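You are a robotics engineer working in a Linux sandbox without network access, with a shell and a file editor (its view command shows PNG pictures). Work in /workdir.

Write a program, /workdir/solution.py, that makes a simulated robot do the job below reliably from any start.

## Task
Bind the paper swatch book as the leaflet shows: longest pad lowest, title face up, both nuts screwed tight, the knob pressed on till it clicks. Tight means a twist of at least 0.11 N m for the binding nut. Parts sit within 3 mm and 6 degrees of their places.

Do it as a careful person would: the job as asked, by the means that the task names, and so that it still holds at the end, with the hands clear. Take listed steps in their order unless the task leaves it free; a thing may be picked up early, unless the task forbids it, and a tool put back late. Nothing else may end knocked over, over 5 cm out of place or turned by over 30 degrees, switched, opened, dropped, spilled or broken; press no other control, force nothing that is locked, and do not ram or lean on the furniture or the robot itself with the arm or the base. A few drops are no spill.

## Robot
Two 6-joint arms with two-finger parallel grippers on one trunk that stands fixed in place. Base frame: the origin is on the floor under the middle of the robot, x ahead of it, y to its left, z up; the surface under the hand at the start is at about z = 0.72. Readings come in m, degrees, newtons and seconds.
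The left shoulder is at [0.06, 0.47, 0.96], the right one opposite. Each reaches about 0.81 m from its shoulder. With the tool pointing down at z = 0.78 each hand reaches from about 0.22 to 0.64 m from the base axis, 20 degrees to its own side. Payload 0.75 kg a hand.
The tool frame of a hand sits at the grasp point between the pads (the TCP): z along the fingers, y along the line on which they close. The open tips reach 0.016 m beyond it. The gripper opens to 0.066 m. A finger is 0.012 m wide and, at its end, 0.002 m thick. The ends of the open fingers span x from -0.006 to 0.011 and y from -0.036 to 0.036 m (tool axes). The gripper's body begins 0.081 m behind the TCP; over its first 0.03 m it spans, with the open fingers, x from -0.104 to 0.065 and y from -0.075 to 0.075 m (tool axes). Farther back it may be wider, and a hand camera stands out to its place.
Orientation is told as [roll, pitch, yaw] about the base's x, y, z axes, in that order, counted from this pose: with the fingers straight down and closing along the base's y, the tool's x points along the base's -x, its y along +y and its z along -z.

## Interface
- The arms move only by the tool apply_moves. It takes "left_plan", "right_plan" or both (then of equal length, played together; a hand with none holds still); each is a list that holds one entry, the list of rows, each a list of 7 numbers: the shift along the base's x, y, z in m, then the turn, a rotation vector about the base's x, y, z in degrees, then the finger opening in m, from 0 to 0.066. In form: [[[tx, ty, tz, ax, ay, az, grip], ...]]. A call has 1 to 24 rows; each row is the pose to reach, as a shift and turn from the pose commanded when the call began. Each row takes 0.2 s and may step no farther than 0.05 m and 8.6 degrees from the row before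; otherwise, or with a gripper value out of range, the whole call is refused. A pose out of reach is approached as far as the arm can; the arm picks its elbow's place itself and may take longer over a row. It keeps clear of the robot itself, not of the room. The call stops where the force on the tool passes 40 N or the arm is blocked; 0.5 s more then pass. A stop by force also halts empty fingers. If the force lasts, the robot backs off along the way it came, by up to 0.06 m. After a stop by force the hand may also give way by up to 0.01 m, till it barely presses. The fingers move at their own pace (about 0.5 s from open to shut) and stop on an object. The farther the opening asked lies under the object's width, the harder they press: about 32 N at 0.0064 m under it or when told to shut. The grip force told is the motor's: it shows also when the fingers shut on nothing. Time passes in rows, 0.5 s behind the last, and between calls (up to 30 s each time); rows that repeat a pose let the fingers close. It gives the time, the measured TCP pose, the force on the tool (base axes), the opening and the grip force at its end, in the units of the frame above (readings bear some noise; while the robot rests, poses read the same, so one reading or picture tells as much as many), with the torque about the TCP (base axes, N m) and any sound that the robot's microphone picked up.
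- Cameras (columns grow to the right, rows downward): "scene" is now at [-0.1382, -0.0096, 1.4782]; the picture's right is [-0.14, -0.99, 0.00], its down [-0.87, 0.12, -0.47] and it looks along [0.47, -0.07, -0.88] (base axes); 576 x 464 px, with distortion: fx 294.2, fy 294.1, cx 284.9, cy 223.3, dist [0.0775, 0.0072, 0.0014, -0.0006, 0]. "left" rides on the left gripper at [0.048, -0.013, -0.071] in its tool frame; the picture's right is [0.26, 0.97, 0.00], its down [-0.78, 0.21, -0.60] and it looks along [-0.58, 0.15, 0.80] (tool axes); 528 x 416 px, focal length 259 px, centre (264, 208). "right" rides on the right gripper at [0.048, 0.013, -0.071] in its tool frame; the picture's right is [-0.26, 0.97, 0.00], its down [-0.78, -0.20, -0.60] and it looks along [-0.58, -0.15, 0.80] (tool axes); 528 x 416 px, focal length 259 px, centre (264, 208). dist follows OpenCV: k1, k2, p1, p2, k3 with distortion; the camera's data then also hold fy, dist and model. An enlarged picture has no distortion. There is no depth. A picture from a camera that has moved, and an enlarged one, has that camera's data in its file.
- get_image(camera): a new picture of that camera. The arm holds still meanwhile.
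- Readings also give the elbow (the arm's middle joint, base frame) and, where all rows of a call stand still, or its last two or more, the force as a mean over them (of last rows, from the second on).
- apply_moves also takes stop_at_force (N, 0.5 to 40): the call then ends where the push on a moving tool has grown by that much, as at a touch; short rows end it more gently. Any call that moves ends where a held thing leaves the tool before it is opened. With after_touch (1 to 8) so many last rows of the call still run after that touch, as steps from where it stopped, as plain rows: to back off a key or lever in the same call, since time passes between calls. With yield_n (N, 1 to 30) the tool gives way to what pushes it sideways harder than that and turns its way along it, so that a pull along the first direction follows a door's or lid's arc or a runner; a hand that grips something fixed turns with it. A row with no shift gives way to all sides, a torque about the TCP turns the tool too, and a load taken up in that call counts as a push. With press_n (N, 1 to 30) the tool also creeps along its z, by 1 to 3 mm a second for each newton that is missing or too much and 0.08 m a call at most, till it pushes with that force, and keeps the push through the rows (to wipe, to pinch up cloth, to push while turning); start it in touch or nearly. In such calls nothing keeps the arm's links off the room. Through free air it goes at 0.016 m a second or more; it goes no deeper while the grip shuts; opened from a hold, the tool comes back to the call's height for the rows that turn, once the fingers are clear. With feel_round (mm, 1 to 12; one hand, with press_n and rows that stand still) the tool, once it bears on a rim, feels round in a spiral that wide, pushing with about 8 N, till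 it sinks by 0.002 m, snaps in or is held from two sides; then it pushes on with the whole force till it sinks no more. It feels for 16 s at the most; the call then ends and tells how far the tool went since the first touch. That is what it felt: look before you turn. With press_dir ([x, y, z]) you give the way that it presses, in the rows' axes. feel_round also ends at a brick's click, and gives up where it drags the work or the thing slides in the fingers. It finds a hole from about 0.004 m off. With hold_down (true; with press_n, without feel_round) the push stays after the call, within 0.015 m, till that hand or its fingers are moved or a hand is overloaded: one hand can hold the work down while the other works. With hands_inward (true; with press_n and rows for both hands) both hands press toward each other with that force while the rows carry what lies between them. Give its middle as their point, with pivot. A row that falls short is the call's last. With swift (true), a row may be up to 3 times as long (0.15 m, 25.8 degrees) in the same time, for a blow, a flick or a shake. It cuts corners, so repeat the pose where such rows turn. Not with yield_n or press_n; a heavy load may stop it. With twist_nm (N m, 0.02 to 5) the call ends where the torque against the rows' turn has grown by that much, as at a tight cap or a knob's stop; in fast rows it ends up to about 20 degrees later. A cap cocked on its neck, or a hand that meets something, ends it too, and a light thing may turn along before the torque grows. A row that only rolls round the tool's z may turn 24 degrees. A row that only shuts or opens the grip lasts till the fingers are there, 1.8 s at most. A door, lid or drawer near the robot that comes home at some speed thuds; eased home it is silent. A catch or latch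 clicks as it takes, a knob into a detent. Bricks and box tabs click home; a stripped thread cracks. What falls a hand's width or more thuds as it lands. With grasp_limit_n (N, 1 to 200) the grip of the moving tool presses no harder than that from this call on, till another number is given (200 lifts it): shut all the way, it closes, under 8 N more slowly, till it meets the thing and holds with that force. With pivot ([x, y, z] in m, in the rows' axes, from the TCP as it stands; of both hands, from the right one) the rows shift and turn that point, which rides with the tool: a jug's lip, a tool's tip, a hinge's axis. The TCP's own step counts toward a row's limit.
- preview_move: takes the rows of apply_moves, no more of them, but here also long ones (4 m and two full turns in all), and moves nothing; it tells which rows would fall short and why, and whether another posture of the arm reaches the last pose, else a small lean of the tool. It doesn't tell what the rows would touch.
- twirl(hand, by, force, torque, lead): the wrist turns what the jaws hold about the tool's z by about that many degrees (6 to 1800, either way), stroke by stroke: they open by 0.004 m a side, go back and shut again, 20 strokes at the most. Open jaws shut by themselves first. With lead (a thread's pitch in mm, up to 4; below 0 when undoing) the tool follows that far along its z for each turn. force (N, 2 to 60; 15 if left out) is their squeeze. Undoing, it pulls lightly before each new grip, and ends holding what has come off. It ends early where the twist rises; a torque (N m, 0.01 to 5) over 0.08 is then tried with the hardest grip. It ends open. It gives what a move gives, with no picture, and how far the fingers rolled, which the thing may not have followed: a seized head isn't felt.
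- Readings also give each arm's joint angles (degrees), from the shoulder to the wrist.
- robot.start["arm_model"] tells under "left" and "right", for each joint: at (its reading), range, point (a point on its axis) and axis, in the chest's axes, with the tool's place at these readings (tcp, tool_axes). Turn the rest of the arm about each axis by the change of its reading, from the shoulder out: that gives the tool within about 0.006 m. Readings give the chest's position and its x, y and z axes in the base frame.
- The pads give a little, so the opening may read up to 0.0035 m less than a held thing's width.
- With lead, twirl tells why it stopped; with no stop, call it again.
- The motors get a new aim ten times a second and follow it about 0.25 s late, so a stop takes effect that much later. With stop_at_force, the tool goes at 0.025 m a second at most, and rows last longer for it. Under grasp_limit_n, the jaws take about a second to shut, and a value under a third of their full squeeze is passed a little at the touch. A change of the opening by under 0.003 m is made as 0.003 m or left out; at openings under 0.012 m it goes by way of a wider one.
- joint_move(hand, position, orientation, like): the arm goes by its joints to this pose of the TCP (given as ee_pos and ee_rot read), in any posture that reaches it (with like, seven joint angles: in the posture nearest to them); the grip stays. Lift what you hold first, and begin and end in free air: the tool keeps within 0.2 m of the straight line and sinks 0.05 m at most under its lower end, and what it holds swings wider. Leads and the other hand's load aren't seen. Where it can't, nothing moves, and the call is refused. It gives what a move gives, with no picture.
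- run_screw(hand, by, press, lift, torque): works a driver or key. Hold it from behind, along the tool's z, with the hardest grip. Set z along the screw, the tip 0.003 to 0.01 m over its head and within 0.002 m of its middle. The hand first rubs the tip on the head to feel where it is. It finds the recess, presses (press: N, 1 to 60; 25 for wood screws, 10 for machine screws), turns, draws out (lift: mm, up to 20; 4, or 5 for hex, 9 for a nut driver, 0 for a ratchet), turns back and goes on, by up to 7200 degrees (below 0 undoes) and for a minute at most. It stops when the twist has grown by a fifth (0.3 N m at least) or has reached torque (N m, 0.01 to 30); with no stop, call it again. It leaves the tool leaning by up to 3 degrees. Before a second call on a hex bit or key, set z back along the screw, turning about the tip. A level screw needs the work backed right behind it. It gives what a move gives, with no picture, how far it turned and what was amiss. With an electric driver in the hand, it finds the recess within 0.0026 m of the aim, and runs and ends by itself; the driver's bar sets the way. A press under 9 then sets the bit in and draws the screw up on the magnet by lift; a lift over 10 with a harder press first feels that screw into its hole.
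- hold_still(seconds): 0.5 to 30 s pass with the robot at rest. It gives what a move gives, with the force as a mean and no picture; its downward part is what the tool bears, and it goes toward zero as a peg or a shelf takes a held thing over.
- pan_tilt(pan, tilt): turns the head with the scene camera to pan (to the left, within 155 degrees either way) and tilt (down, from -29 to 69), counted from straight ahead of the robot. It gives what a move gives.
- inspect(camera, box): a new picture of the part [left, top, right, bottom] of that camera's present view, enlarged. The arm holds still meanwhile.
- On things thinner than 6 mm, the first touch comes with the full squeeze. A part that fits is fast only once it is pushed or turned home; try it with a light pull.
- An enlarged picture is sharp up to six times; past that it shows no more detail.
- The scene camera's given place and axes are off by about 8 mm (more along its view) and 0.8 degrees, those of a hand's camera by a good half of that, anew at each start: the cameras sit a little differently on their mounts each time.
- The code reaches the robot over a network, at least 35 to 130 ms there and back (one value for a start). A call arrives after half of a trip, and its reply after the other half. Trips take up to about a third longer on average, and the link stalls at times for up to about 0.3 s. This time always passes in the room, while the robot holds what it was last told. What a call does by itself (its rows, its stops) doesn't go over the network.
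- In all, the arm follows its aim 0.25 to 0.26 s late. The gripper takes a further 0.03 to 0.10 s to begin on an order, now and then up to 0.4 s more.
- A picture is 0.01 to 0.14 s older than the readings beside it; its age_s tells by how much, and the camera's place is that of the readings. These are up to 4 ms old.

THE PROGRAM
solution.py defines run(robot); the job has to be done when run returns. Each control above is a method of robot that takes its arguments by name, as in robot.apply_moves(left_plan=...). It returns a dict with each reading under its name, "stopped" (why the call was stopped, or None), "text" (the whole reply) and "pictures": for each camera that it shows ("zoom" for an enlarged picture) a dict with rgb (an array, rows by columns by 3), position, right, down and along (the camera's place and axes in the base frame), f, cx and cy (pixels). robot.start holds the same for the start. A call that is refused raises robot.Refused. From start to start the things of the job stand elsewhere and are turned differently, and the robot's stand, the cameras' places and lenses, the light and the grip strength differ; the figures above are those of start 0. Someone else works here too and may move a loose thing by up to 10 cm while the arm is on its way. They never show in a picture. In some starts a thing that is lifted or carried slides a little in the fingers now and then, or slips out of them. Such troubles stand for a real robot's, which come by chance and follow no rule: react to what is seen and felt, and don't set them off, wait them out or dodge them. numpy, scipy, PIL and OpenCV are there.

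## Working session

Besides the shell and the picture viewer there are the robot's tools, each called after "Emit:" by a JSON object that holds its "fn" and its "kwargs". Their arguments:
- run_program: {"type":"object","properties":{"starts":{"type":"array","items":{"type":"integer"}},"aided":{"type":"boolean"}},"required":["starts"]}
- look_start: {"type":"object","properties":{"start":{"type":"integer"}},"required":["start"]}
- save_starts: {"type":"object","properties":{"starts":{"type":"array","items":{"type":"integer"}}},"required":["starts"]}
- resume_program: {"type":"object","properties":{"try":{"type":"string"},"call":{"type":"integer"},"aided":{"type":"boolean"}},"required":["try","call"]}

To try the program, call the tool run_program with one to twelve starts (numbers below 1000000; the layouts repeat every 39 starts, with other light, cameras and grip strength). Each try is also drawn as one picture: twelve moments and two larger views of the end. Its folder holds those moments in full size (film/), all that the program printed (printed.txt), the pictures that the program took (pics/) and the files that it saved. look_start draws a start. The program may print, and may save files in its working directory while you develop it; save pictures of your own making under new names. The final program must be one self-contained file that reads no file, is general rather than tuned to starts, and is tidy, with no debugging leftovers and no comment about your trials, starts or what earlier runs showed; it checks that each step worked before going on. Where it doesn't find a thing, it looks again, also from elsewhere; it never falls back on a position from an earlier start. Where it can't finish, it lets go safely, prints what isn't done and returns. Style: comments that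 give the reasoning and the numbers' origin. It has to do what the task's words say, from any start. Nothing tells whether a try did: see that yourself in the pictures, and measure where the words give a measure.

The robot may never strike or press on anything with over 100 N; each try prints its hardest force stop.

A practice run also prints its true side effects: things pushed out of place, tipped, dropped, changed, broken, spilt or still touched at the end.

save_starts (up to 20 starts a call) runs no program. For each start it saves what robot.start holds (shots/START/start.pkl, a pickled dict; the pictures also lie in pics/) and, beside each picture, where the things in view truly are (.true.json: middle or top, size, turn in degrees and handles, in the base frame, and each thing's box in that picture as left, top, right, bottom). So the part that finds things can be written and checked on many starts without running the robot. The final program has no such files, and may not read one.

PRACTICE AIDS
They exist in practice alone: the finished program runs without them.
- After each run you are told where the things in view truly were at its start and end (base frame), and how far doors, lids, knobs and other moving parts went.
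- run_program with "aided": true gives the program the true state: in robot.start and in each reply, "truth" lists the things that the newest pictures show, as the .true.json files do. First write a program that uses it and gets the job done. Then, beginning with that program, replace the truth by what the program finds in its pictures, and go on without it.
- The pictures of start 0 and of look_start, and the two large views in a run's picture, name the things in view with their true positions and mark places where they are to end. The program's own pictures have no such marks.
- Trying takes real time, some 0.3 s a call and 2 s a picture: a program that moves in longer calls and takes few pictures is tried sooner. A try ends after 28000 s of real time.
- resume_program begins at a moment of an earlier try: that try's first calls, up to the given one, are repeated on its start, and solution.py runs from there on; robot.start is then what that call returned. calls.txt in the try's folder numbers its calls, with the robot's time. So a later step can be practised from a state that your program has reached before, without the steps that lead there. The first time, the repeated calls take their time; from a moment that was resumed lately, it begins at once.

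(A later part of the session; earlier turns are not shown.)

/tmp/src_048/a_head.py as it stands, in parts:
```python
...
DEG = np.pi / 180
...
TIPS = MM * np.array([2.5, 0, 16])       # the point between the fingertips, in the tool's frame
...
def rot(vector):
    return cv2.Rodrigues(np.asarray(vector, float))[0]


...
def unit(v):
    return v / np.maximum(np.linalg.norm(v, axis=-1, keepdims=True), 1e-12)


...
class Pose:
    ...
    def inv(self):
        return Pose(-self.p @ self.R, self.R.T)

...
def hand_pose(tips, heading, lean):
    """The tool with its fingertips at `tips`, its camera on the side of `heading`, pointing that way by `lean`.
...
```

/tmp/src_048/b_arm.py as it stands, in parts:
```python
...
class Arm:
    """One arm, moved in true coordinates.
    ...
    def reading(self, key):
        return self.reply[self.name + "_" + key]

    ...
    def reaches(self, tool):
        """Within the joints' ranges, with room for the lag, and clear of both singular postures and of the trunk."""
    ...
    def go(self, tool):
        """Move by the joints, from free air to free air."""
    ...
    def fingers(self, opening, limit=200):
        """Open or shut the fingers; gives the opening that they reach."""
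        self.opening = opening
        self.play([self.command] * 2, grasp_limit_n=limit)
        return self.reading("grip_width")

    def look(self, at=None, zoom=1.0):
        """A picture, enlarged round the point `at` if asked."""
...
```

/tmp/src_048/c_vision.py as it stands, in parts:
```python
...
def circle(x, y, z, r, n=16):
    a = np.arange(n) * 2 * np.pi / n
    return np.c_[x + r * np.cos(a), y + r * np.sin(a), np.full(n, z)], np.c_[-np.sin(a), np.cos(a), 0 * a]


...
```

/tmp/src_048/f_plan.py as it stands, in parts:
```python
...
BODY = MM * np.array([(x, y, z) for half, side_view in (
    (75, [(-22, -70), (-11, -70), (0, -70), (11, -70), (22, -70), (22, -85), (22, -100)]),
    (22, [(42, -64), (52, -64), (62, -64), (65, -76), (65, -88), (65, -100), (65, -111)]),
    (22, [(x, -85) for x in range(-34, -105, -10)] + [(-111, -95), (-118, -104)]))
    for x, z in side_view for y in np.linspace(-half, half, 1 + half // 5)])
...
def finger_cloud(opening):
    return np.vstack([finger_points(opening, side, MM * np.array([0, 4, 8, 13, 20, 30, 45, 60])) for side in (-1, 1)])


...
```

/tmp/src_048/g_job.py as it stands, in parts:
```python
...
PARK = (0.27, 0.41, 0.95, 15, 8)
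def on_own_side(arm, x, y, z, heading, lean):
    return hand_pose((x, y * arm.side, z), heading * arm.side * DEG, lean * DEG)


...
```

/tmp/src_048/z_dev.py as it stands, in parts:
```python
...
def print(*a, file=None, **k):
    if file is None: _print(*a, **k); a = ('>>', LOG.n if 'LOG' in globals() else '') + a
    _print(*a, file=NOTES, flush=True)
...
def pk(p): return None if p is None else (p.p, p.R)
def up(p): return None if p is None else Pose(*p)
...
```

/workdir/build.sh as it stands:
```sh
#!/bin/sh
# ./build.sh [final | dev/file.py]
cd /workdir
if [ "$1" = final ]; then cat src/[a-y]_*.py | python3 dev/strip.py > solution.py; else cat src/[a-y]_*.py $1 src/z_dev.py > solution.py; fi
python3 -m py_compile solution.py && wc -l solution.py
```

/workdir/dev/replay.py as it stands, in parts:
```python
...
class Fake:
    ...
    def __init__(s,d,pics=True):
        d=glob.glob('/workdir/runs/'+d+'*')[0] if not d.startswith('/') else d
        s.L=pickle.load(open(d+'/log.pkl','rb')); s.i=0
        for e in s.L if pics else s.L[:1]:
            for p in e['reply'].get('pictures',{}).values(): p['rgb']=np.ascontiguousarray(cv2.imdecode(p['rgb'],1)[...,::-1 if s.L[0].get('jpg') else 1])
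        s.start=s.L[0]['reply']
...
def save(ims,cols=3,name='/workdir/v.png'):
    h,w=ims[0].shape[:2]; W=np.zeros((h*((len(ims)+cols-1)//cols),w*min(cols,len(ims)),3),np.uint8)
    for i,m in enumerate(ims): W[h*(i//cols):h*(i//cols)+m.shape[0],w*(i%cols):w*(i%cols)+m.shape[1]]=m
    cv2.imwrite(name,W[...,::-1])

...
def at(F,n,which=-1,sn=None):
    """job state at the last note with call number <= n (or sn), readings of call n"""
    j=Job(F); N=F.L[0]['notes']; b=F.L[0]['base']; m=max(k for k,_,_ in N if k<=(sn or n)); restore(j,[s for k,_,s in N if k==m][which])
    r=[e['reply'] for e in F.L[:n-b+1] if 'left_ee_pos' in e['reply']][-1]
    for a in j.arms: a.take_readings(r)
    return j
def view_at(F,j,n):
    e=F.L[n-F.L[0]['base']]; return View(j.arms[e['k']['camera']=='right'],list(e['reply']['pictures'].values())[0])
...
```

```bash
cd /workdir; awk '$1>=495 || ($1==">>" && $2>=495)' runs/048_start1/notes.txt | grep -v stroke | head -60 | cut -c1-170; echo; grep -n "118" runs/048_start3/notes.txt | cut -c1-170 | head -30; echo; awk '$1<=100 || ($1==">>" && $2<=100)' runs/048_start9/notes.txt | cut -c1-190;  tail -22 runs/048_start9/notes.txt | cut -c1-170
```

```text
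>> 57 57 STOPPED on purpose: drop of the 142 mm pad
>> 57 the 142 mm pad is no longer between the fingers; trying again
>> 149 149 STOPPED on purpose: drop of the 126 mm pad
>> 149 the 126 mm pad is no longer between the fingers; trying again
>> 206 206 STOPPED on purpose: drop of the 118 mm pad
>> 206 the 118 mm pad is no longer between the fingers; trying again
>> 331 331 STOPPED on purpose: drop of the 94 mm pad
>> 331 the 94 mm pad is no longer between the fingers; trying again
496 confirm spine  [378.1 16.4 732.4|0.0 -0.0 0.4] 0.95
500 confirm spine  [378.4 16.2 732.3|0.0 -0.0 0.4] 0.90
502 grip spine  51.3mm [-0.8 -3.0 0.8|-0.3 0.4 0.0]
>> 503 503 STOPPED on purpose: drop of the spine strip
>> 503 the spine strip is no longer between the fingers; trying again
515 search spine  None 3
521 search spine  [462.8 -74.2 775.0|-0.0 0.0 -179.0] 6
521 fitted spine 
521 plan first  l(578,120,723 y-22|x2 h0 l30 lo3.5 o29 c0.0) l(461,-58,782 y-60|x2 h0 l30 lo3.5 o29 c1.2)
527 confirm first  [577.4 119.8 722.6|-0.0 -0.0 -22.5] 0.98
529 confirm first  [577.4 119.6 722.8|-0.0 -0.0 -22.5] 0.98
531 confirm first  [577.5 119.9 723.0|-0.0 0.0 -22.5] 0.88
533 grip first  14.8mm [-1.3 0.7 0.5|0.1 0.3 -0.2]
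>> 535 535 STOPPED on purpose: drop of the first nut
>> 535 the first nut is no longer between the fingers; trying again
547 search first  [587.0 34.3 721.9|0.0 -0.0 0.0] 3
547 plan first  l(587,34,722 y-30|x2 h0 l35 lo3.5 o29 c0.4) l(461,-58,782 y-60|x2 h0 l35 lo3.5 o29 c1.0)
550 confirm first  [587.1 34.2 721.9|-0.0 -0.0 -30.0] 0.93
556 confirm first  [587.1 34.2 721.8|-0.0 -0.0 -30.0] 0.95
558 confirm first  [586.9 34.4 722.1|-0.0 -0.0 -30.0] 0.88
560 grip first  14.8mm [-0.3 2.0 0.9|0.4 0.0 -0.0]
564 held first  [454.4 -42.6 801.2|0.2 -0.6 -60.0] 0.88 [0.6 0.1 0.0|-0.0 -0.0 0.0]
564 book first  [462.4 -71.7 729.7|0.0 -0.0 0.1] 0.92 0.98
571 felt first  [4.8 6.5 0.6] [5.9, -5.6, 2.8]
574 held first  [454.6 -41.7 798.6|-0.2 -0.5 -59.7] 0.90 [0.1 -0.0 0.0|-0.0 -0.0 0.0]
574 book first  [462.3 -71.5 730.1|0.0 -0.0 0.1] 0.92 0.99
576 hover [ 0.7 -0.1 4.6] [-0.4 0.2 0.6]
577 touched [-0.4 -0.2 -0.5] [-4.9, 6.3, 4.4]
578 entered first  True [-0.4 -0.2 -3.6] [1.7, -2.9, 2.0]
580 down first  [-0.2 -0.3 -3.7] [-2.6, 3.6, 2.0]
588 sight 0.94 [0.4 -1.7 4.6|-0.0 -0.0 -0.0]
591 sight 0.89 [-0.1 -1.6 4.5|0.0 0.0 -0.0]
593 sight 1.00 [-0.4 -1.9 4.3|0.0 -0.0 0.0]
593 nut right [0.1 -1.7 4.0|0.0 0.0 0.0]
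687 twist 0.160
>> 688 The first nut is down. Twist: 0.16 N m by the motors, 0.16 N m by the grip.
688 fitted first 
688 plan second r(495,-78,731 y-0|x1 h0 l10 lo3.5 o29 c1.2) r(462,-87,781 y-15|x1 h0 l10 lo3.5 o29 c1.0)
692 confirm second [494.5 -78.6 732.1|0.0 -0.0 -0.0] 0.97
698 confirm second [494.6 -78.7 733.2|-0.0 -0.0 -0.0] 0.93
701 confirm second [494.9 -78.9 733.5|-0.0 -0.0 -0.0] 0.93
703 grip second 0.0mm [-6.6 -1.6 -8.7|-1.2 1.1 0.6]
>> 703 the fingers closed to 0.0 mm on the second nut; trying again
714 search second [495.3 -79.6 732.4|-0.0 -0.0 0.0] 3
714 plan second r(495,-80,732 y0|x1 h0 l10 lo3.5 o29 c1.2) r(462,-87,781 y-15|x1 h0 l10 lo3.5 o29 c1.0)
719 confirm second [494.6 -78.8 732.9|-0.0 -0.0 -0.0] 0.97
723 confirm second [494.6 -78.7 733.2|-0.0 -0.0 -0.0] 0.97
726 confirm second [494.7 -78.8 733.4|-0.0 -0.0 -0.0] 0.97
728 grip second 0.0mm [-6.4 -1.5 -9.2|-0.9 1.1 0.5]
>> 728 the fingers closed to 0.0 mm on the second nut; trying again
739 search second [495.2 -79.3 732.2|-0.0 -0.0 0.0] 3
739 plan second r(495,-79,732 y0|x1 h0 l10 lo3.5 o29 c1.2) r(462,-87,781 y-15|x1 h0 l10 lo3.5 o29 c1.0)

65:244 plan 118 mm l(420,288,738 y1|x-19 h0 l40 lo-2.5 o66 c1.0) l(510,-21,746 y0|x-19 h0 l40 lo-2.5 o66 c1.4)
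66:249 confirm 118 mm [420.0 290.0 737.2|0.0 0.0 0.8] 0.92
67:255 confirm 118 mm [420.8 289.6 736.5|0.0 -0.0 0.7] 0.97
68:257 confirm 118 mm [420.7 289.7 736.6|0.0 -0.0 0.7] 0.97
69:259 grip 118 mm 50.8mm [-1.1 1.6 -0.6|0.4 0.2 -0.1]
70:>> 260 260 STOPPED on purpose: drop of the 118 mm pad
71:>> 260 the 118 mm pad is no longer between the fingers; trying again
72:271 search 118 mm None 3
73:277 search 118 mm None 6
74:283 search 118 mm None 3
75:289 search 118 mm None 3
76:295 search 118 mm [508.4 -18.7 769.5|4.5 -1.7 0.0] 3
77:295 plan 118 mm r(508,-19,770 y-0|x-19 h0 l25 lo-2.5 o66 c0.0) r(510,-21,746 y0|x-19 h0 l25 lo-2.5 o66 c0.3)
78:300 confirm 118 mm [511.6 -20.7 766.2|-11.4 -1.8 0.0] 0.67
79:308 confirm 118 mm [510.6 -21.0 764.2|-0.3 -1.8 0.9] 0.61
80:311 confirm 118 mm [511.5 -19.6 758.2|-10.6 -1.3 0.1] 0.68
81:313 grip 118 mm 0.0mm [0.1 0.4 -5.2|-10.3 0.3 -0.7]
82:>> 313 the fingers closed to 0.0 mm on the 118 mm pad; trying again
83:323 search 118 mm [509.8 -22.3 770.1|-2.5 -0.6 0.2] 3
84:323 plan 118 mm r(510,-22,770 y0|x-19 h0 l30 lo-2.5 o66 c0.2) r(510,-21,746 y0|x-19 h0 l30 lo-2.5 o66 c0.1)
85:327 confirm 118 mm [510.6 -19.1 766.9|-10.6 -1.4 0.1] 0.67
86:329 confirm 118 mm [511.9 -15.1 764.1|-13.7 -1.1 0.2] 0.63
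87:331 confirm 118 mm [511.4 -13.1 761.4|-19.6 -0.8 0.4] 0.58
88:333 grip 118 mm 0.0mm [-2.6 1.8 0.5|-5.8 0.2 0.4]
89:>> 333 the fingers closed to 0.0 mm on the 118 mm pad; trying again
90:344 search 118 mm [511.5 -20.5 742.3|-0.0 0.0 0.2] 3
91:344 fitted 118 mm
353:1186 stroke 90 True 0.33 0.25 [-0.7 -0.3 -1.6] 33.60

44 plan 142 mm l(446,99,739 y0|x-80 h0 l35 lo-2.5 o66 c1.0) l(407,-183,735 y-90|x-80 h0 l35 lo-2.5 o66 c0.5)
47 confirm 142 mm [444.8 100.6 738.6|-0.0 0.0 0.4] 0.95
49 confirm 142 mm [444.7 100.7 738.5|-0.0 0.0 0.4] 0.98
51 confirm 142 mm [444.7 100.7 738.6|-0.0 0.0 0.4] 1.00
53 grip 142 mm 51.0mm [-1.8 3.5 -0.7|0.6 0.1 0.0]
57 held 142 mm [402.8 -184.5 742.6|4.2 3.6 -90.1] 0.99 [1.4 -0.9 -6.9|0.5 4.5 -0.5]
>> 70 70 STOPPED in row 5 (left hand): the force on the tool passed its limit a
>> 70 the left arm was stopped in row 5 (left hand): the force on the tool passed its limit at 40 N (the readings are from after the stop); the commanded pose is now the measured one; trying
>> 71 the 142 mm pad is no longer between the fingers; trying again
83 search 142 mm None 3
89 search 142 mm [412.0 -191.8 736.2|-0.0 0.0 -98.3] 6
89 plan 142 mm r(412,-192,736 y-98|x-4 h0 l15 lo-2.5 o66 c0.0) r(511,-123,739 y0|x-4 h0 l15 lo-2.5 o66 c0.0)
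93 confirm 142 mm [411.8 -191.9 735.8|-0.0 -0.0 -98.5] 0.95
97 confirm 142 mm [411.7 -191.5 735.6|-0.0 -0.0 -98.5] 0.95
99 confirm 142 mm [411.8 -191.6 735.8|-0.0 -0.0 -98.5] 0.90
458 entered 86 mm  True [-0.9 -0.7 -8. ] [0.9, 0.9, 1.9]
460 down 86 mm  [-0.6 0.4 3.1] 2.0mm [-2.3, -2.3, 3.6]
463 seated 86 mm  1.00 [0.0 0.2 0.9|0.0 -0.3 -0.0]
463 fitted 86 mm 
463 plan 78 mm  r(586,-345,739 y0|x-4 h0 l15 lo-2.5 o66 c0.0) r(511,-123,770 y0|x-4 h0 l15 lo-2.5 o66 c0.0)
466 confirm 78 mm  [585.4 -345.0 739.2|0.0 -0.0 0.3] 0.98
468 confirm 78 mm  [585.2 -344.8 739.2|0.0 -0.0 0.3] 0.97
471 confirm 78 mm  [585.1 -344.8 739.2|0.0 -0.0 0.3] 0.93
473 grip 78 mm  51.3mm [-1.7 -1.1 -0.3|-0.0 0.1 -0.1]
>> 474 474 STOPPED on purpose: drop of the 78 mm pad
>> 474 the 78 mm pad is no longer between the fingers; trying again
487 search 78 mm  [512.5 -188.5 732.7|5.4 -0.6 3.0] 3
487 plan 78 mm  r(513,-188,733 y3|x-20 h0 l0 lo0.0 o60 c1.5) r(511,-123,770 y0|x-20 h0 l0 lo0.0 o66 c0.1)
492 confirm 78 mm  [511.7 -188.5 733.6|5.5 -0.7 3.0] 0.95
498 confirm 78 mm  [511.9 -188.3 733.0|5.5 -0.7 2.9] 0.91
502 confirm 78 mm  [511.9 -188.0 733.0|5.4 -0.7 3.0] 0.85
504 grip 78 mm  0.0mm [-11.6 21.1 -2.5|0.8 0.6 2.3]
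>> 504 the fingers closed to 0.0 mm on the 78 mm pad; trying again
515 search 78 mm  [515.0 -184.1 738.3|6.2 -6.5 0.2] 3
>> 515 Stopped: no way found to bring the 78 mm pad to its place.
>> 519 Not done: the 78 mm pad is not fitted, the front cover is not fitted, the spine strip is not fitted, the first nut is not fitted, the second nut is not fitted, the
>> 519 cpu 111
```

```bash
cd /workdir; cat dev/t43.py; python3 dev/t43.py 048_start1 688 704 | cut -c1-200; cat > dev/t47.py <<'E'
exec(open('/workdir/dev/replay.py').read())
d=sys.argv[1]
F=Fake(d); ims=[]
for n in map(int,sys.argv[2:]):
    j=at(F,n); v=view_at(F,j,n)
    ims.append(np.uint8(255*(v.rgb/255.)**.75))
save(ims,3)
E
python3 dev/t47.py 048_start1 692 698 701 511 515 521
```

```text
# RUN a b : tips per call and the things whose true pose changed
exec(open('/workdir/dev/replay.py').read())
np.set_printoptions(precision=1,suppress=True,linewidth=200)
F=Fake(sys.argv[1],False); a,b=int(sys.argv[2]),int(sys.argv[3]); base=F.L[0]['base']
last={}
def key(t): return t['name'][:9]+str(round(max(t.get('size',[0]))*1e3)) if 'pad' in t['name'] else t['name'][:9]
seen=set()
for n in range(max(base,1),min(b+1,len(F.L)+base)):
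    e=F.L[n-base]; r=e['reply']; k=e.get('k',{})
    T=['%s%s t%d y%d'%(t['name'][:5],[round(x*1e3) for x in t['centre']],t['tilt'],t['yaw']) for t in r.get('truth',[]) if 'tilt' in t]
    new=[t for t in T if t not in seen]; seen|=set(T)
    if n<a: continue
    if 'left_ee_pos' not in r:
        if new: print(n,e['fn'],*new)
        continue
    j=at(F,n); arm=j.arms['right_plan' in k or k.get('hand')=='right']
    print(n,arm.name[0],arm.tool(TIPS)*1e3,'lo%.1f'%(lowest_of(arm.tool)*1e3),'F',arm.reading('ft_force'),'w%.1f'%(arm.reading('grip_width')*1e3),*new,r.get('heard',''))
689 r [469.7 -56.7 812. ] lo811.1 F [3.6, 3.0, 2.1] w35.4 
690 r [473.  -55.4 811.7] lo810.4 F [1.2, 1.4, 2.0] w35.4 
692 r [471.6 -52.7 810.4] lo809.1 F [2.8, 2.3, 2.8] w35.4 
694 r [469.2 -55.8 806. ] lo804.8 F [-7.5, -7.8, 1.6] w22.4 
695 r [468.1 -55.4 810.6] lo809.3 F [8.5, 9.8, -3.7] w22.4 
696 r [468.4 -56.4 803.8] lo802.5 F [0.7, 1.1, 3.9] w22.4 
697 r [467.5 -56.2 789.2] lo787.9 F [2.1, 1.6, 2.5] w22.4 
698 r [467.  -57.1 788.5] lo787.2 F [-11.5, -9.3, 1.9] w22.4 
699 r [467.  -56.9 788.6] lo787.3 F [-11.4, -10.4, 1.9] w14.7 
700 r [467.  -57.8 787.4] lo786.1 F [-8.7, -11.9, 0.6] w14.7 swatc[412, -75, 745] t0 y-90 swatc[429, -75, 761] t0 y-90 swatc[433, -75, 765] t0 y-90 swatc[437, -75, 769] t0 y-90 front[442, -74, 772] t0
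701 r [468.3 -57.3 787.7] lo786.4 F [-2.7, -4.7, 1.4] w22.7 swatc[417, -75, 749] t0 y-90 swatc[429, -75, 760] t0 y-90 swatc[433, -75, 764] t0 y-90 swatc[437, -75, 768] t0 y-90 front[442, -75, 772] t0 
702 r [466.2 -57.3 787.2] lo785.9 F [-10.5, -10.2, 0.8] w22.7 
703 r [466.5 -57.2 787.6] lo786.3 F [-11.4, -9.2, 0.5] w14.8 swatc[425, -76, 756] t0 y-90 
704 r [467.6 -58.8 786.4] lo785.1 F [-8.8, -12.2, 0.6] w14.8 swatc[412, -75, 745] t0 y-91 swatc[421, -75, 753] t0 y-90 bindi[464, -60, 788] t0 y122 Traceback (most recent call last):
  File "/workdir/dev/t47.py", line 5, in <module>
    j=at(F,n); v=view_at(F,j,n)
                 ~~~~~~~^^^^^^^
  File "<string>", line 55, in view_at
KeyError: 'camera'
```

View /workdir/v.png

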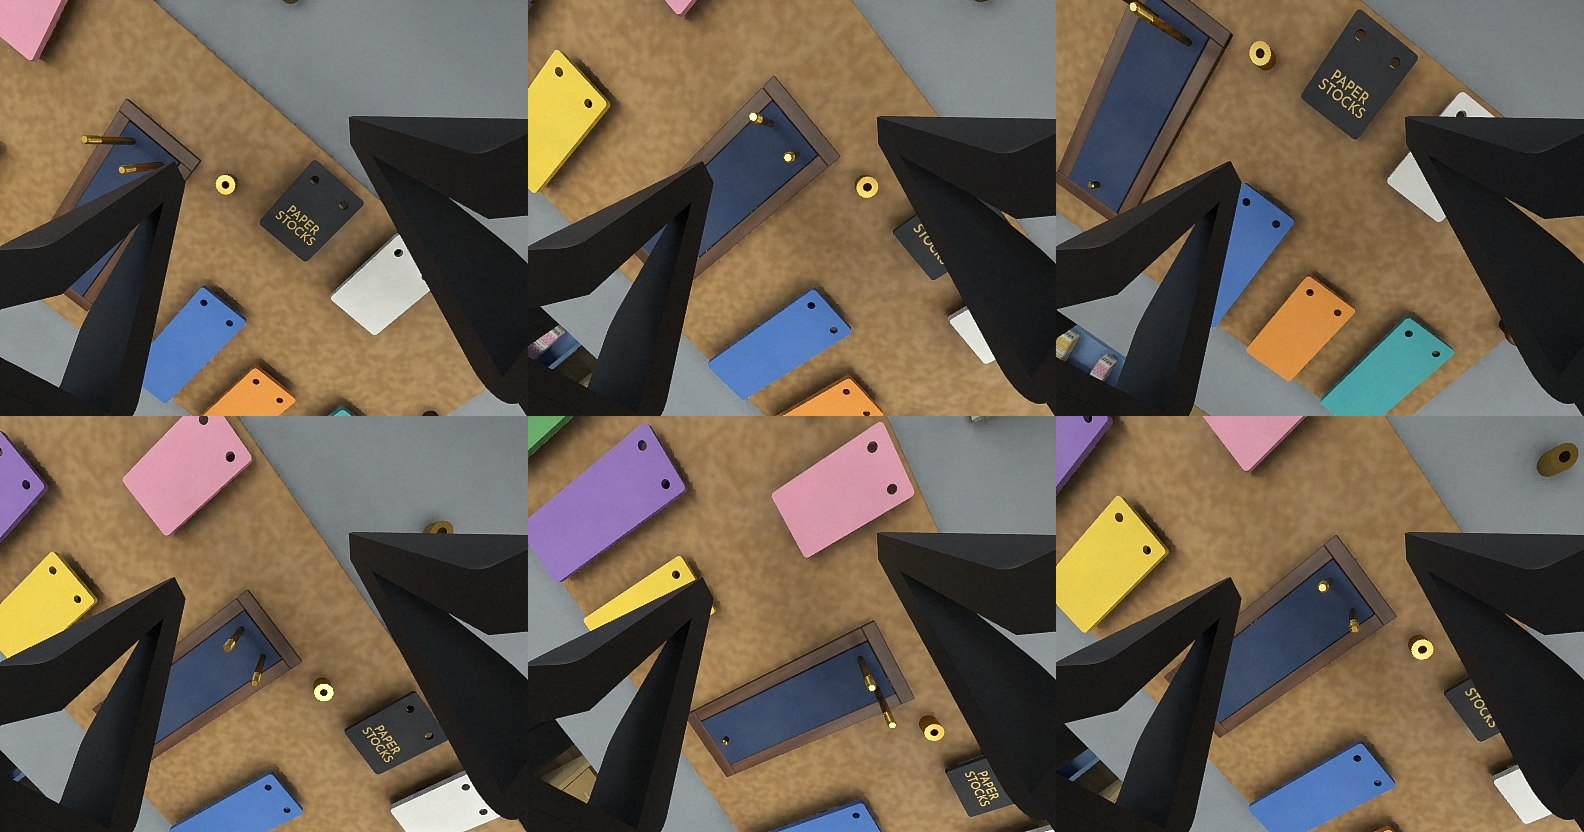

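```bash
cd /workdir; sed -i "s#d=glob.glob('/workdir/runs/'+d+'\*')\[0\]#d=sorted(glob.glob('/workdir/runs/'+d+'*'))[0]#" dev/replay.py; python3 dev/t43.py 048_start1 688 704 | cut -c1-130; python3 dev/t47.py 048_start1 692 698 701 511 515 521
```

```text
688 r [460.8 -59.1 814.5] lo813.2 F [-0.1, 1.3, -4.3] w22.9 
689 r [461.2 -58.3 816.3] lo815.0 F [2.8, 3.8, -4.1] w28.7 
690 r [488.  -74.1 804.2] lo803.3 F [-9.2, -7.5, 1.4] w28.7 
691 r [496.3 -76.9 765.2] lo764.3 F [-2.9, -2.4, 2.6] w28.7 
693 r [496.7 -77.6 754.1] lo753.2 F [2.0, 1.3, 2.4] w28.7 
694 r [494.7 -80.1 756.8] lo755.9 F [3.4, 3.8, -3.9] w28.7 swatc[424, -75, 756] t0 y-91 
695 r [497.6 -77.1 755.3] lo754.3 F [-3.7, -3.7, 2.1] w28.7 
696 r [496.5 -78.2 761.4] lo760.5 F [7.8, 7.3, -3.3] w28.7 
697 r [495.6 -78.3 755.9] lo755.0 F [-6.4, -8.3, 4.6] w28.7 
699 r [502.  -79.2 745.6] lo744.6 F [-3.0, -5.0, 8.3] w29.0 
700 r [501.8 -79.1 745.7] lo744.7 F [12.4, 9.8, -1.7] w29.0 
702 r [502.1 -77.6 746.8] lo745.7 F [11.9, 10.5, -2.3] w0.0 spine[422, -39, 753] t64 y-90 
703 r [502.1 -77.7 746.8] lo745.7 F [11.6, 9.6, -2.0] w0.0 swatc[436, -76, 768] t0 y-90 
704 r [502.2 -78.4 747.4] lo746.3 F [0.6, 0.9, 0.1] w8.1 
```

View /workdir/v.png

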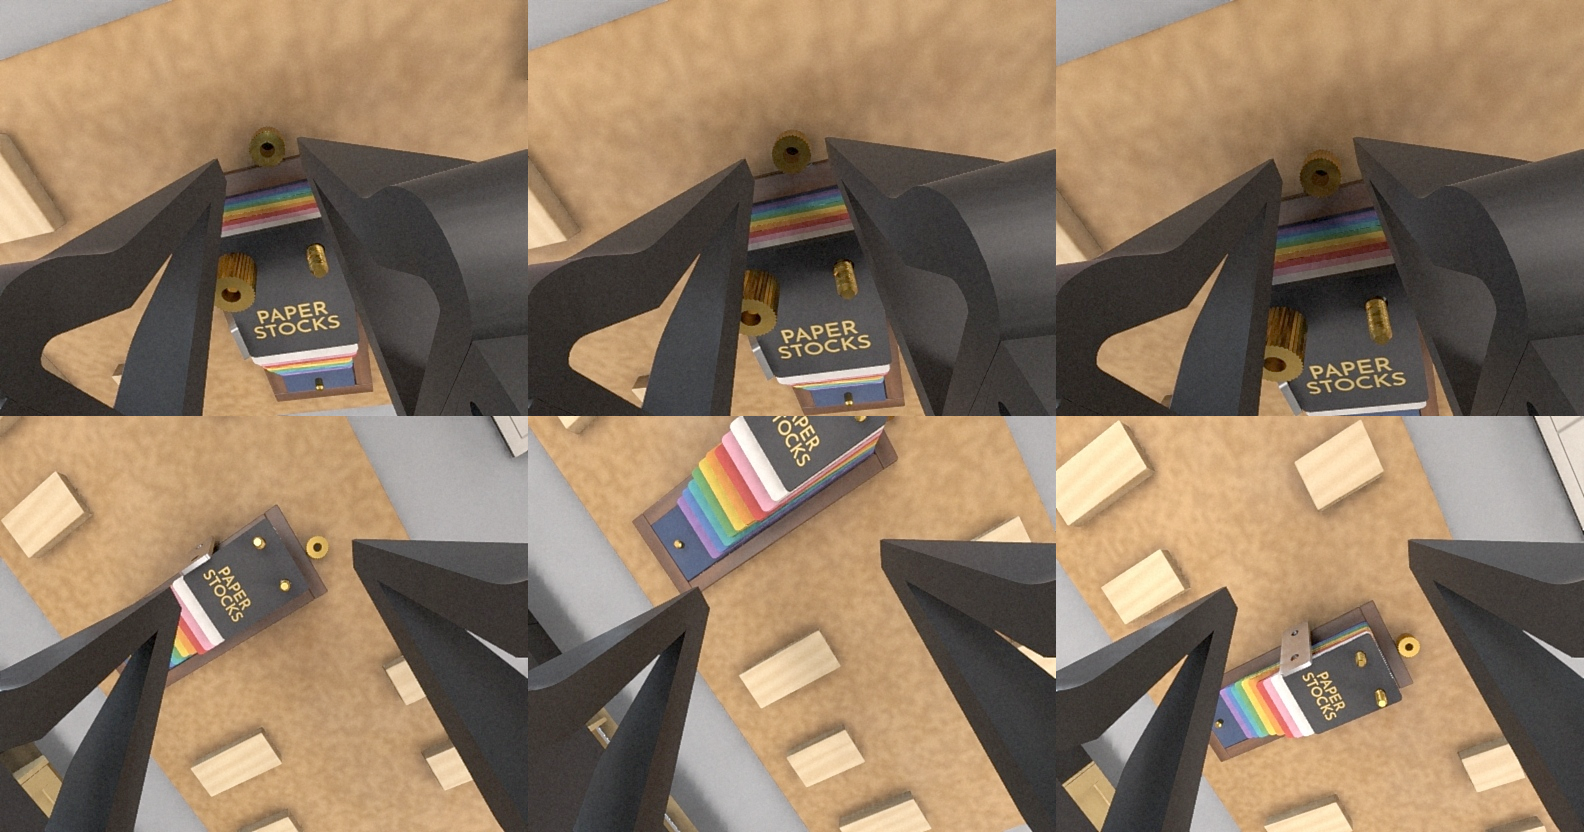

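```bash
cd /workdir; cat > dev/x5.py <<'E'

def run(robot):
    L, R = Arm(robot, 'left'), Arm(robot, 'right')
    L.go(on_own_side(L, *PARK))
    out = []
    for heading, opening in ((0, 0.03), (60, 0.03), (-50, .03), (0, 0.066)):
        tool = hand_pose((0.40, -0.10, 0.86), heading * DEG, 0)
        R.go(tool); R.fingers(opening)
        for hd in (-90,):
            cam = hand_pose((0.40, 0.06, 0.93), hd * DEG, 105 * DEG)
            if not L.reaches(cam): print('no', hd)
            L.go(cam)
            v = L.look(); z = L.look(R.tool((0, 0, -0.03)), 2.5)
            out.append((pk(R.tool), pk(z.camera), z.rgb, z.f, z.centre, R.reading('grip_width')))
    pickle.dump(out, open('fing.pkl', 'wb'))
E
./build.sh dev/x5.py; python3 - <<'E'
exec(open('/workdir/dev/replay.py').read())
F=Fake('048_start1',False); L=Arm(F,'left')
for lean in (70,80,90,100,110):
  for hd in (-90,-75,-60):
    for p in ((0.40,0.06,0.93),(0.40,0.06,0.86),(0.35,0.06,0.9)):
        t=hand_pose(p,hd*DEG,lean*DEG); print(lean,hd,p,L.reaches(t),(t@L.mount).p,(t@L.mount).R[:,2]) if L.reaches(t) else 0
E
```

```text
1772 solution.py
70 -90 (0.4, 0.06, 0.93) True [0.41 0.13 1.  ] [-0.15 -0.56 -0.82]
70 -90 (0.4, 0.06, 0.86) True [0.41 0.13 0.93] [-0.15 -0.56 -0.82]
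70 -90 (0.35, 0.06, 0.9) True [0.36 0.13 0.97] [-0.15 -0.56 -0.82]
70 -75 (0.4, 0.06, 0.93) True [0.4  0.13 1.  ] [-0.   -0.58 -0.82]
80 -90 (0.4, 0.06, 0.93) True [0.41 0.14 0.99] [-0.15 -0.69 -0.71]
80 -90 (0.4, 0.06, 0.86) True [0.41 0.14 0.92] [-0.15 -0.69 -0.71]
80 -90 (0.35, 0.06, 0.9) True [0.36 0.14 0.96] [-0.15 -0.69 -0.71]
90 -90 (0.4, 0.06, 0.93) True [0.41 0.15 0.97] [-0.15 -0.8  -0.58]
90 -90 (0.4, 0.06, 0.86) True [0.41 0.15 0.9 ] [-0.15 -0.8  -0.58]
90 -90 (0.35, 0.06, 0.9) True [0.36 0.15 0.94] [-0.15 -0.8  -0.58]
100 -90 (0.4, 0.06, 0.93) True [0.41 0.15 0.96] [-0.15 -0.89 -0.43]
100 -90 (0.4, 0.06, 0.86) True [0.41 0.15 0.89] [-0.15 -0.89 -0.43]
```

```bash
cd /workdir; cat > dev/x5.py <<'E'

def run(robot):
    L, R = Arm(robot, 'left'), Arm(robot, 'right')
    L.go(on_own_side(L, *PARK)); R.go(on_own_side(R, *PARK))
    out = []
    R.go(hand_pose((0.38, -0.14, 0.93), 0, 0))
    L.go(hand_pose((0.38, 0.03, 0.94), -90 * DEG, 90 * DEG))
    for heading, opening in ((0, 0.03), (45, 0.03), (90, .03), (-45, .03), (-80, 0.03)):
        tool = hand_pose((0.38, -0.14, 0.90), heading * DEG, 0)
        if not R.reaches(tool): print('no', heading); continue
        R.go(tool); R.fingers(opening)
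        z = L.look(R.tool((0, 0, -0.04)), 2.5)
        out.append((pk(R.tool), pk(z.camera), z.rgb, z.f, z.centre, R.reading('grip_width')))
    pickle.dump(out, open('fing.pkl', 'wb'))
E
./build.sh dev/x5.py; python3 - <<'E'
exec(open('/workdir/dev/replay.py').read())
F=Fake('048_start1',False); L=Arm(F,'left')
t=hand_pose((0.38, 0.03, 0.94), -90 * DEG, 90 * DEG); print(L.reaches(t),t(BODY).min(0),t(BODY).max(0))
E
```

```text
1771 solution.py
True [0.3  0.11 0.82] [0.46 0.16 1.  ]
```

Emit:
{"fn": "run_program", "kwargs": {"starts": [1], "aided": true}}

```text
start 1: the program ran to its end; ended at 26 s after 16 calls; force stops 0; side effects: none; picture: runs/049_start1/film.png
truly, at the start (base frame, m): swatch pad middle [0.341, 0.147, 0.741], turned -90.0 degrees; swatch pad middle [0.337, -0.209, 0.741], turned -90.0 degrees; swatch pad middle [0.333, -0.385, 0.741], turned -90.0 degrees; swatch pad middle [0.329, 0.235, 0.741], turned -90.0 degrees; swatch pad middle [0.325, 0.059, 0.741], turned -90.0 degrees; swatch pad middle [0.321, -0.297, 0.741], turned -90.0 degrees; swatch pad middle [0.503, 0.235, 0.741], turned -90.0 degrees; swatch pad middle [0.507, 0.059, 0.741], turned -90.0 degrees; swatch pad middle [0.511, -0.297, 0.741], turned -90.0 degrees; front cover middle [0.516, -0.209, 0.74], turned -90.0 degrees; spine strip middle [0.52, 0.147, 0.74], turned -90.0 degrees; binding nut middle [0.58, 0.118, 0.726], turned 155.0 degrees; binding nut middle [0.497, -0.08, 0.735], turned -179.0 degrees; pull knob middle [0.579, -0.269, 0.728], turned -6.0 degrees; posted back cover middle [0.39, -0.075, 0.758], turned -90.0 degrees; swatch kit board middle [0.41, -0.075, 0.729], turned -90.0 degrees
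truly, at the end (base frame, m): swatch pad middle [0.341, 0.147, 0.741], turned -90.0 degrees; swatch pad middle [0.337, -0.209, 0.741], turned -90.0 degrees; swatch pad middle [0.333, -0.385, 0.741], turned -90.0 degrees; swatch pad middle [0.329, 0.235, 0.741], turned -90.0 degrees; swatch pad middle [0.325, 0.059, 0.741], turned -90.0 degrees; swatch pad middle [0.321, -0.297, 0.741], turned -90.0 degrees; swatch pad middle [0.503, 0.235, 0.741], turned -90.0 degrees; swatch pad middle [0.507, 0.059, 0.741], turned -90.0 degrees; swatch pad middle [0.511, -0.297, 0.741], turned -90.0 degrees; front cover middle [0.516, -0.209, 0.74], turned -90.0 degrees; spine strip middle [0.52, 0.147, 0.74], turned -90.0 degrees; binding nut middle [0.58, 0.118, 0.726], turned 155.0 degrees; binding nut middle [0.497, -0.08, 0.735], turned -179.0 degrees; posted back cover middle [0.39, -0.075, 0.758], turned -90.0 degrees; swatch kit board middle [0.41, -0.075, 0.729], turned -90.0 degrees; swatch book leaflet middle [0.726, 0.115, 0.853], turned -86.0 degrees
no 45
cpu 0
```

```bash
cd /workdir; cat > dev/t49.py <<'E'
exec(open('/workdir/dev/replay.py').read())
from scipy.optimize import minimize
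out=pickle.load(open('/workdir/runs/049_start1/fing.pkl','rb')); ims=[]
OFF=eval(sys.argv[1]) if len(sys.argv)>1 else [(0,0)]*4
for (tool,cam,rgb,f,c,w),off in zip(out,OFF):
    tool,cam=up(tool),up(cam)
    im=cv2.resize(np.uint8(255*(rgb/255.)**.6),None,fx=1.5,fy=1.5,interpolation=cv2.INTER_CUBIC)
    def pr(P):
        l=cam.inv()(tool(P)); return (c+f*l[:,:2]/l[:,2:])*1.5+off
    for u in pr(finger_cloud(w)): cv2.circle(im,(int(u[0]),int(u[1])),2,(0,255,0),-1)
    for u in pr(BODY): cv2.circle(im,(int(u[0]),int(u[1])),1,(255,0,255),-1)
    print(tool.inv()(cam.p)*1e3,w)
    ims.append(im)
save(ims,2)
E
python3 dev/t49.py
```

```text
[  16.87 -257.24  -69.82] 0.0299
[259.21  11.6  -67.24] 0.0299
[-169.98 -190.18  -66.44] 0.0299
[-247.42  -57.07  -68.07] 0.0299
```

View /workdir/v.png

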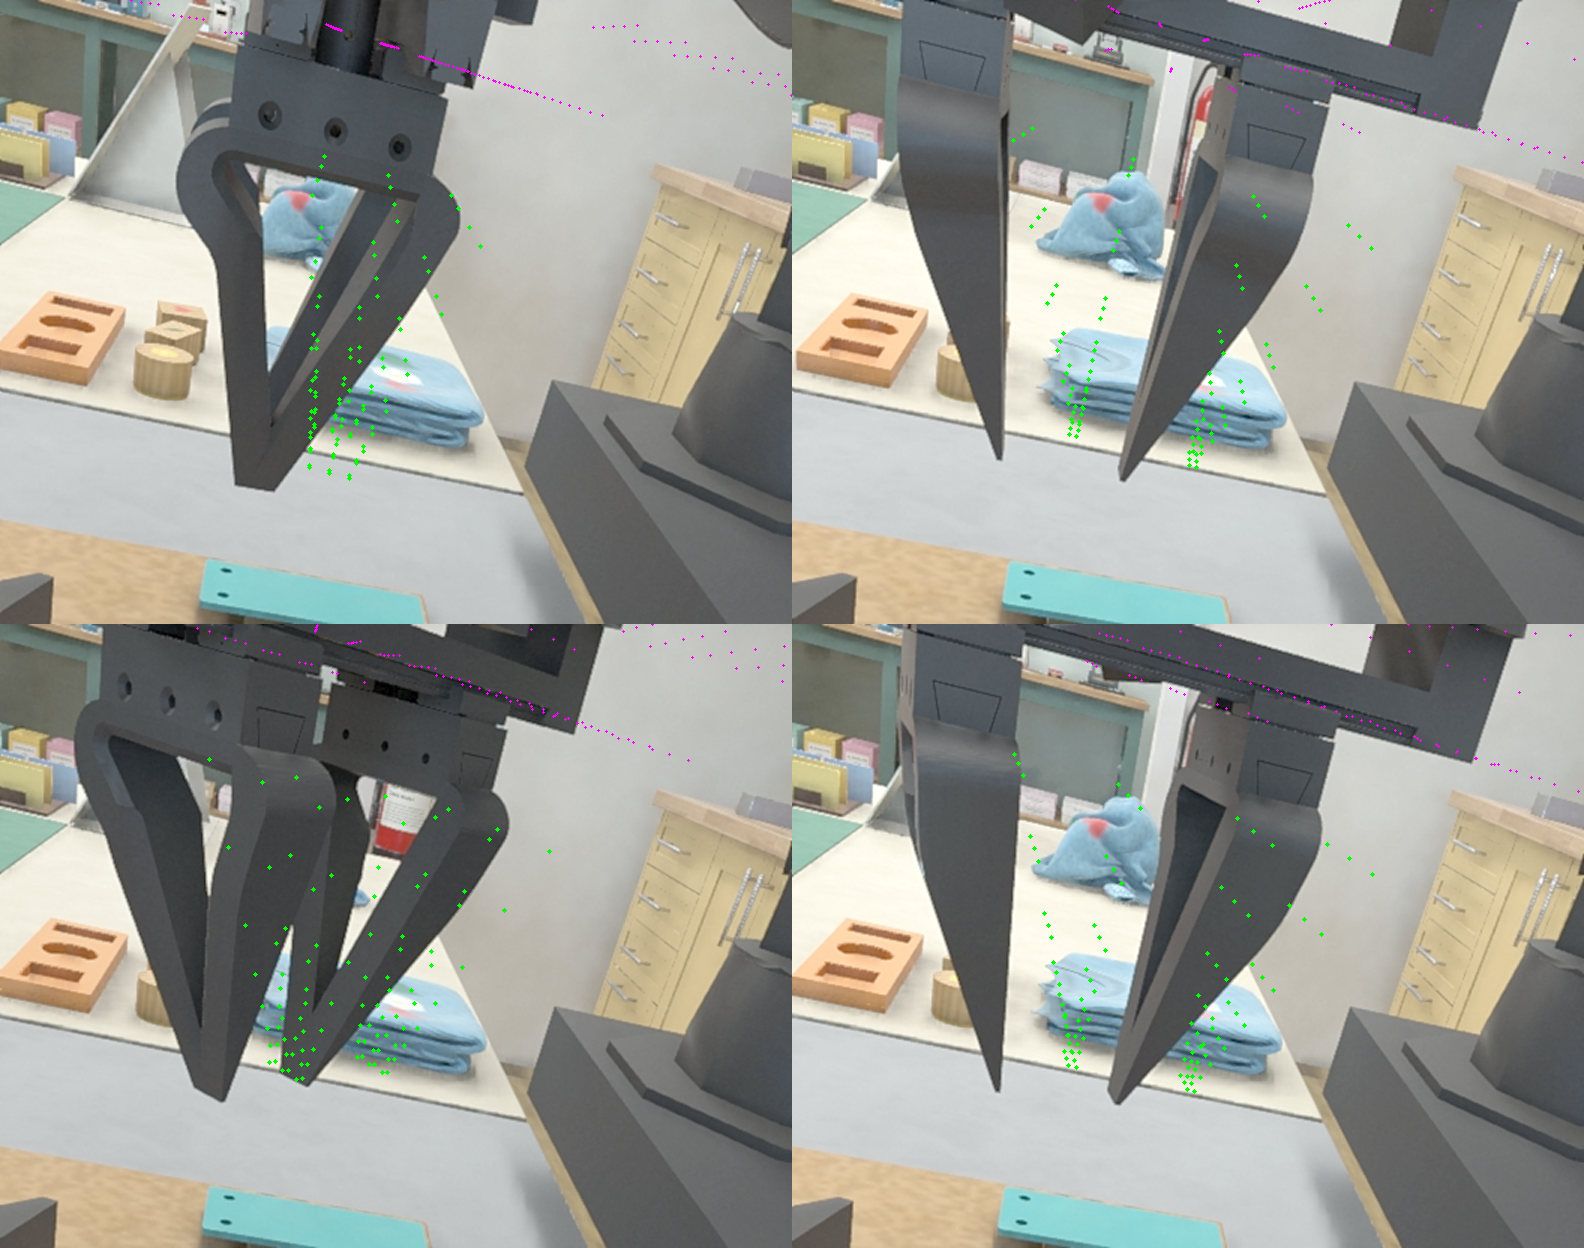

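```bash
cd /workdir; cat > dev/t50.py <<'E'
exec(open('/workdir/dev/replay.py').read())
out=pickle.load(open('/workdir/runs/049_start1/fing.pkl','rb'))
def back(i,px,axis,val,fix):
    tool,cam,rgb,f,c,w=out[i]; tool,cam=up(tool),up(cam); C=tool.inv()@cam
    def ray(u): return unit(C.R@np.r_[(np.array(u)/1.5-c)/f,1])
    a,b=ray(fix[0]),unit(np.array(fix[1])-C.p); R=rot(unit(np.cross(a,b))*np.arccos(a@b))
    for u in px:
        r=R@ray(u); p=C.p+r*(val-C.p[axis])/r[axis]; q=(p-TIPS)*1e3; print('  %s x%.1f y%.1f d%.1f'%(u,q[0],q[1],-q[2]))
print('side'); back(0,[(236,486),(273,490),(228,390),(218,280),(208,250),(188,225),(177,185),(185,150),(210,128),(232,122),(243,55),(446,97),(432,172),(452,190),(460,215),(450,245),(420,280),(350,380)],1,-.015-.008,((255,488),TIPS+(0,-.016,0)))
print('front'); back(1,[(1120-792,480),(1126-792,480),(1200-792,370),(1260-792,295),(1295-792,245),(1312-792,180),(1330-792,103),(1243-792,85),(1228-792,155),(1475-792,128)],0,.0025+.02,((1121-792,480),TIPS+(.005,.015,0)))
E
python3 dev/t50.py
```

```text
side
  (236, 486) x5.0 y-23.0 d1.8
  (273, 490) x-3.9 y-23.0 d3.1
  (228, 390) x11.2 y-23.0 d23.3
  (218, 280) x17.8 y-23.0 d45.1
  (208, 250) x20.9 y-23.0 d50.2
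  (188, 225) x25.7 y-23.0 d53.6
  (177, 185) x29.1 y-23.0 d60.1
  (185, 150) x28.6 y-23.0 d66.5
  (210, 128) x24.5 y-23.0 d71.5
  (232, 122) x20.5 y-23.0 d73.7
  (243, 55) x20.6 y-23.0 d84.7
  (446, 97) x-19.4 y-23.0 d89.2
  (432, 172) x-20.7 y-23.0 d76.5
  (452, 190) x-25.7 y-23.0 d74.6
  (460, 215) x-28.9 y-23.0 d70.7
  (450, 245) x-28.6 y-23.0 d64.9
  (420, 280) x-24.5 y-23.0 d56.7
  (350, 380) x-15.3 y-23.0 d32.7
front
  (328, 480) x20.0 y15.0 d4.9
  (334, 480) x20.0 y13.6 d5.3
  (408, 370) x20.0 y2.5 d34.2
  (468, 295) x20.0 y-6.3 d52.4
  (503, 245) x20.0 y-10.7 d63.5
  (520, 180) x20.0 y-10.4 d75.6
  (538, 103) x20.0 y-9.7 d88.8
  (451, 85) x20.0 y7.8 d87.5
  (436, 155) x20.0 y7.6 d75.6
  (683, 128) x20.0 y-39.1 d91.8
```

```bash
cd /workdir; python3 dev/t43.py 048_start9 53 72 | cut -c1-150; python3 dev/t47.py 048_start9 51 57 83
```

```text
53 l [366.5  96.7 739.6] lo736.6 F [-2.4, 6.0, 3.1] w51.0 
54 l [373.9  55.6 821. ] lo820.7 F [-5.1, 7.7, 1.0] w51.0 swatc[381, 71, 810] t43 y3 
55 l [383.6 -31.4 823.7] lo822.7 F [-5.8, 8.0, 1.7] w51.0 swatc[369, -42, 810] t43 y102 
56 l [ 403.4 -105.   751.2] lo748.3 F [-8.0, 10.1, 4.2] w51.0 swatc[404, -130, 748] t6 y179 
58 l [ 406.  -104.9  741.5] lo738.3 F [1.3, -3.2, 1.1] w51.0 swatc[407, -130, 740] t1 y180 
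59 l [ 403.3 -100.5  739.6] lo736.5 F [7.9, -10.3, -5.7] w51.0 swatc[404, -125, 738] t2 y179 
60 l [ 404.7 -101.3  739.7] lo736.5 F [-8.6, 10.0, 2.6] w51.0 swatc[405, -126, 739] t1 y179 
61 l [ 404.8 -100.6  739.5] lo736.3 F [1.2, -1.0, -3.8] w51.0 swatc[405, -125, 738] t1 y180 
62 l [ 406.7 -101.2  739.8] lo736.6 F [-8.5, 10.7, 3.3] w51.0 swatc[407, -126, 739] t1 y180 
63 l [ 406.  -101.1  739.9] lo736.7 F [6.0, -8.0, -5.5] w51.0 swatc[406, -126, 738] t1 y180 
64 l [ 405.9 -100.9  739.5] lo736.3 F [-2.2, 3.8, -2.7] w51.0 
65 l [ 405.4 -100.   742.5] lo739.3 F [3.8, -3.5, -7.2] w51.0 swatc[406, -125, 741] t1 y180 
66 l [ 404.4 -101.6  741. ] lo737.8 F [-8.1, 9.2, 3.9] w51.0 swatc[405, -127, 740] t1 y179 
67 l [ 403.8 -101.5  742.3] lo739.1 F [-0.5, 0.1, -5.6] w51.0 swatc[404, -126, 741] t1 y179 
68 l [ 405.8 -102.8  741.3] lo738.1 F [-7.4, 10.1, 4.0] w51.0 swatc[406, -128, 741] t1 y180 
69 l [ 404.3 -101.3  743.1] lo739.9 F [3.2, -3.6, -5.3] w51.0 swatc[405, -126, 742] t1 y179 
70 l [ 407.3 -104.1  743.3] lo740.1 F [0.8, 0.8, -0.7] w51.0 swatc[426, -134, 737] t0 y174 poste[441, -126, 758] t0 y-90 
71 l [ 405.9 -101.4  752. ] lo748.8 F [9.8, -11.0, -6.9] w0.0 swatc[423, -135, 737] t0 y171 
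72 l [ 404.2 -101.2  751.7] lo748.5 F [9.6, -11.9, -5.9] w8.1 
```

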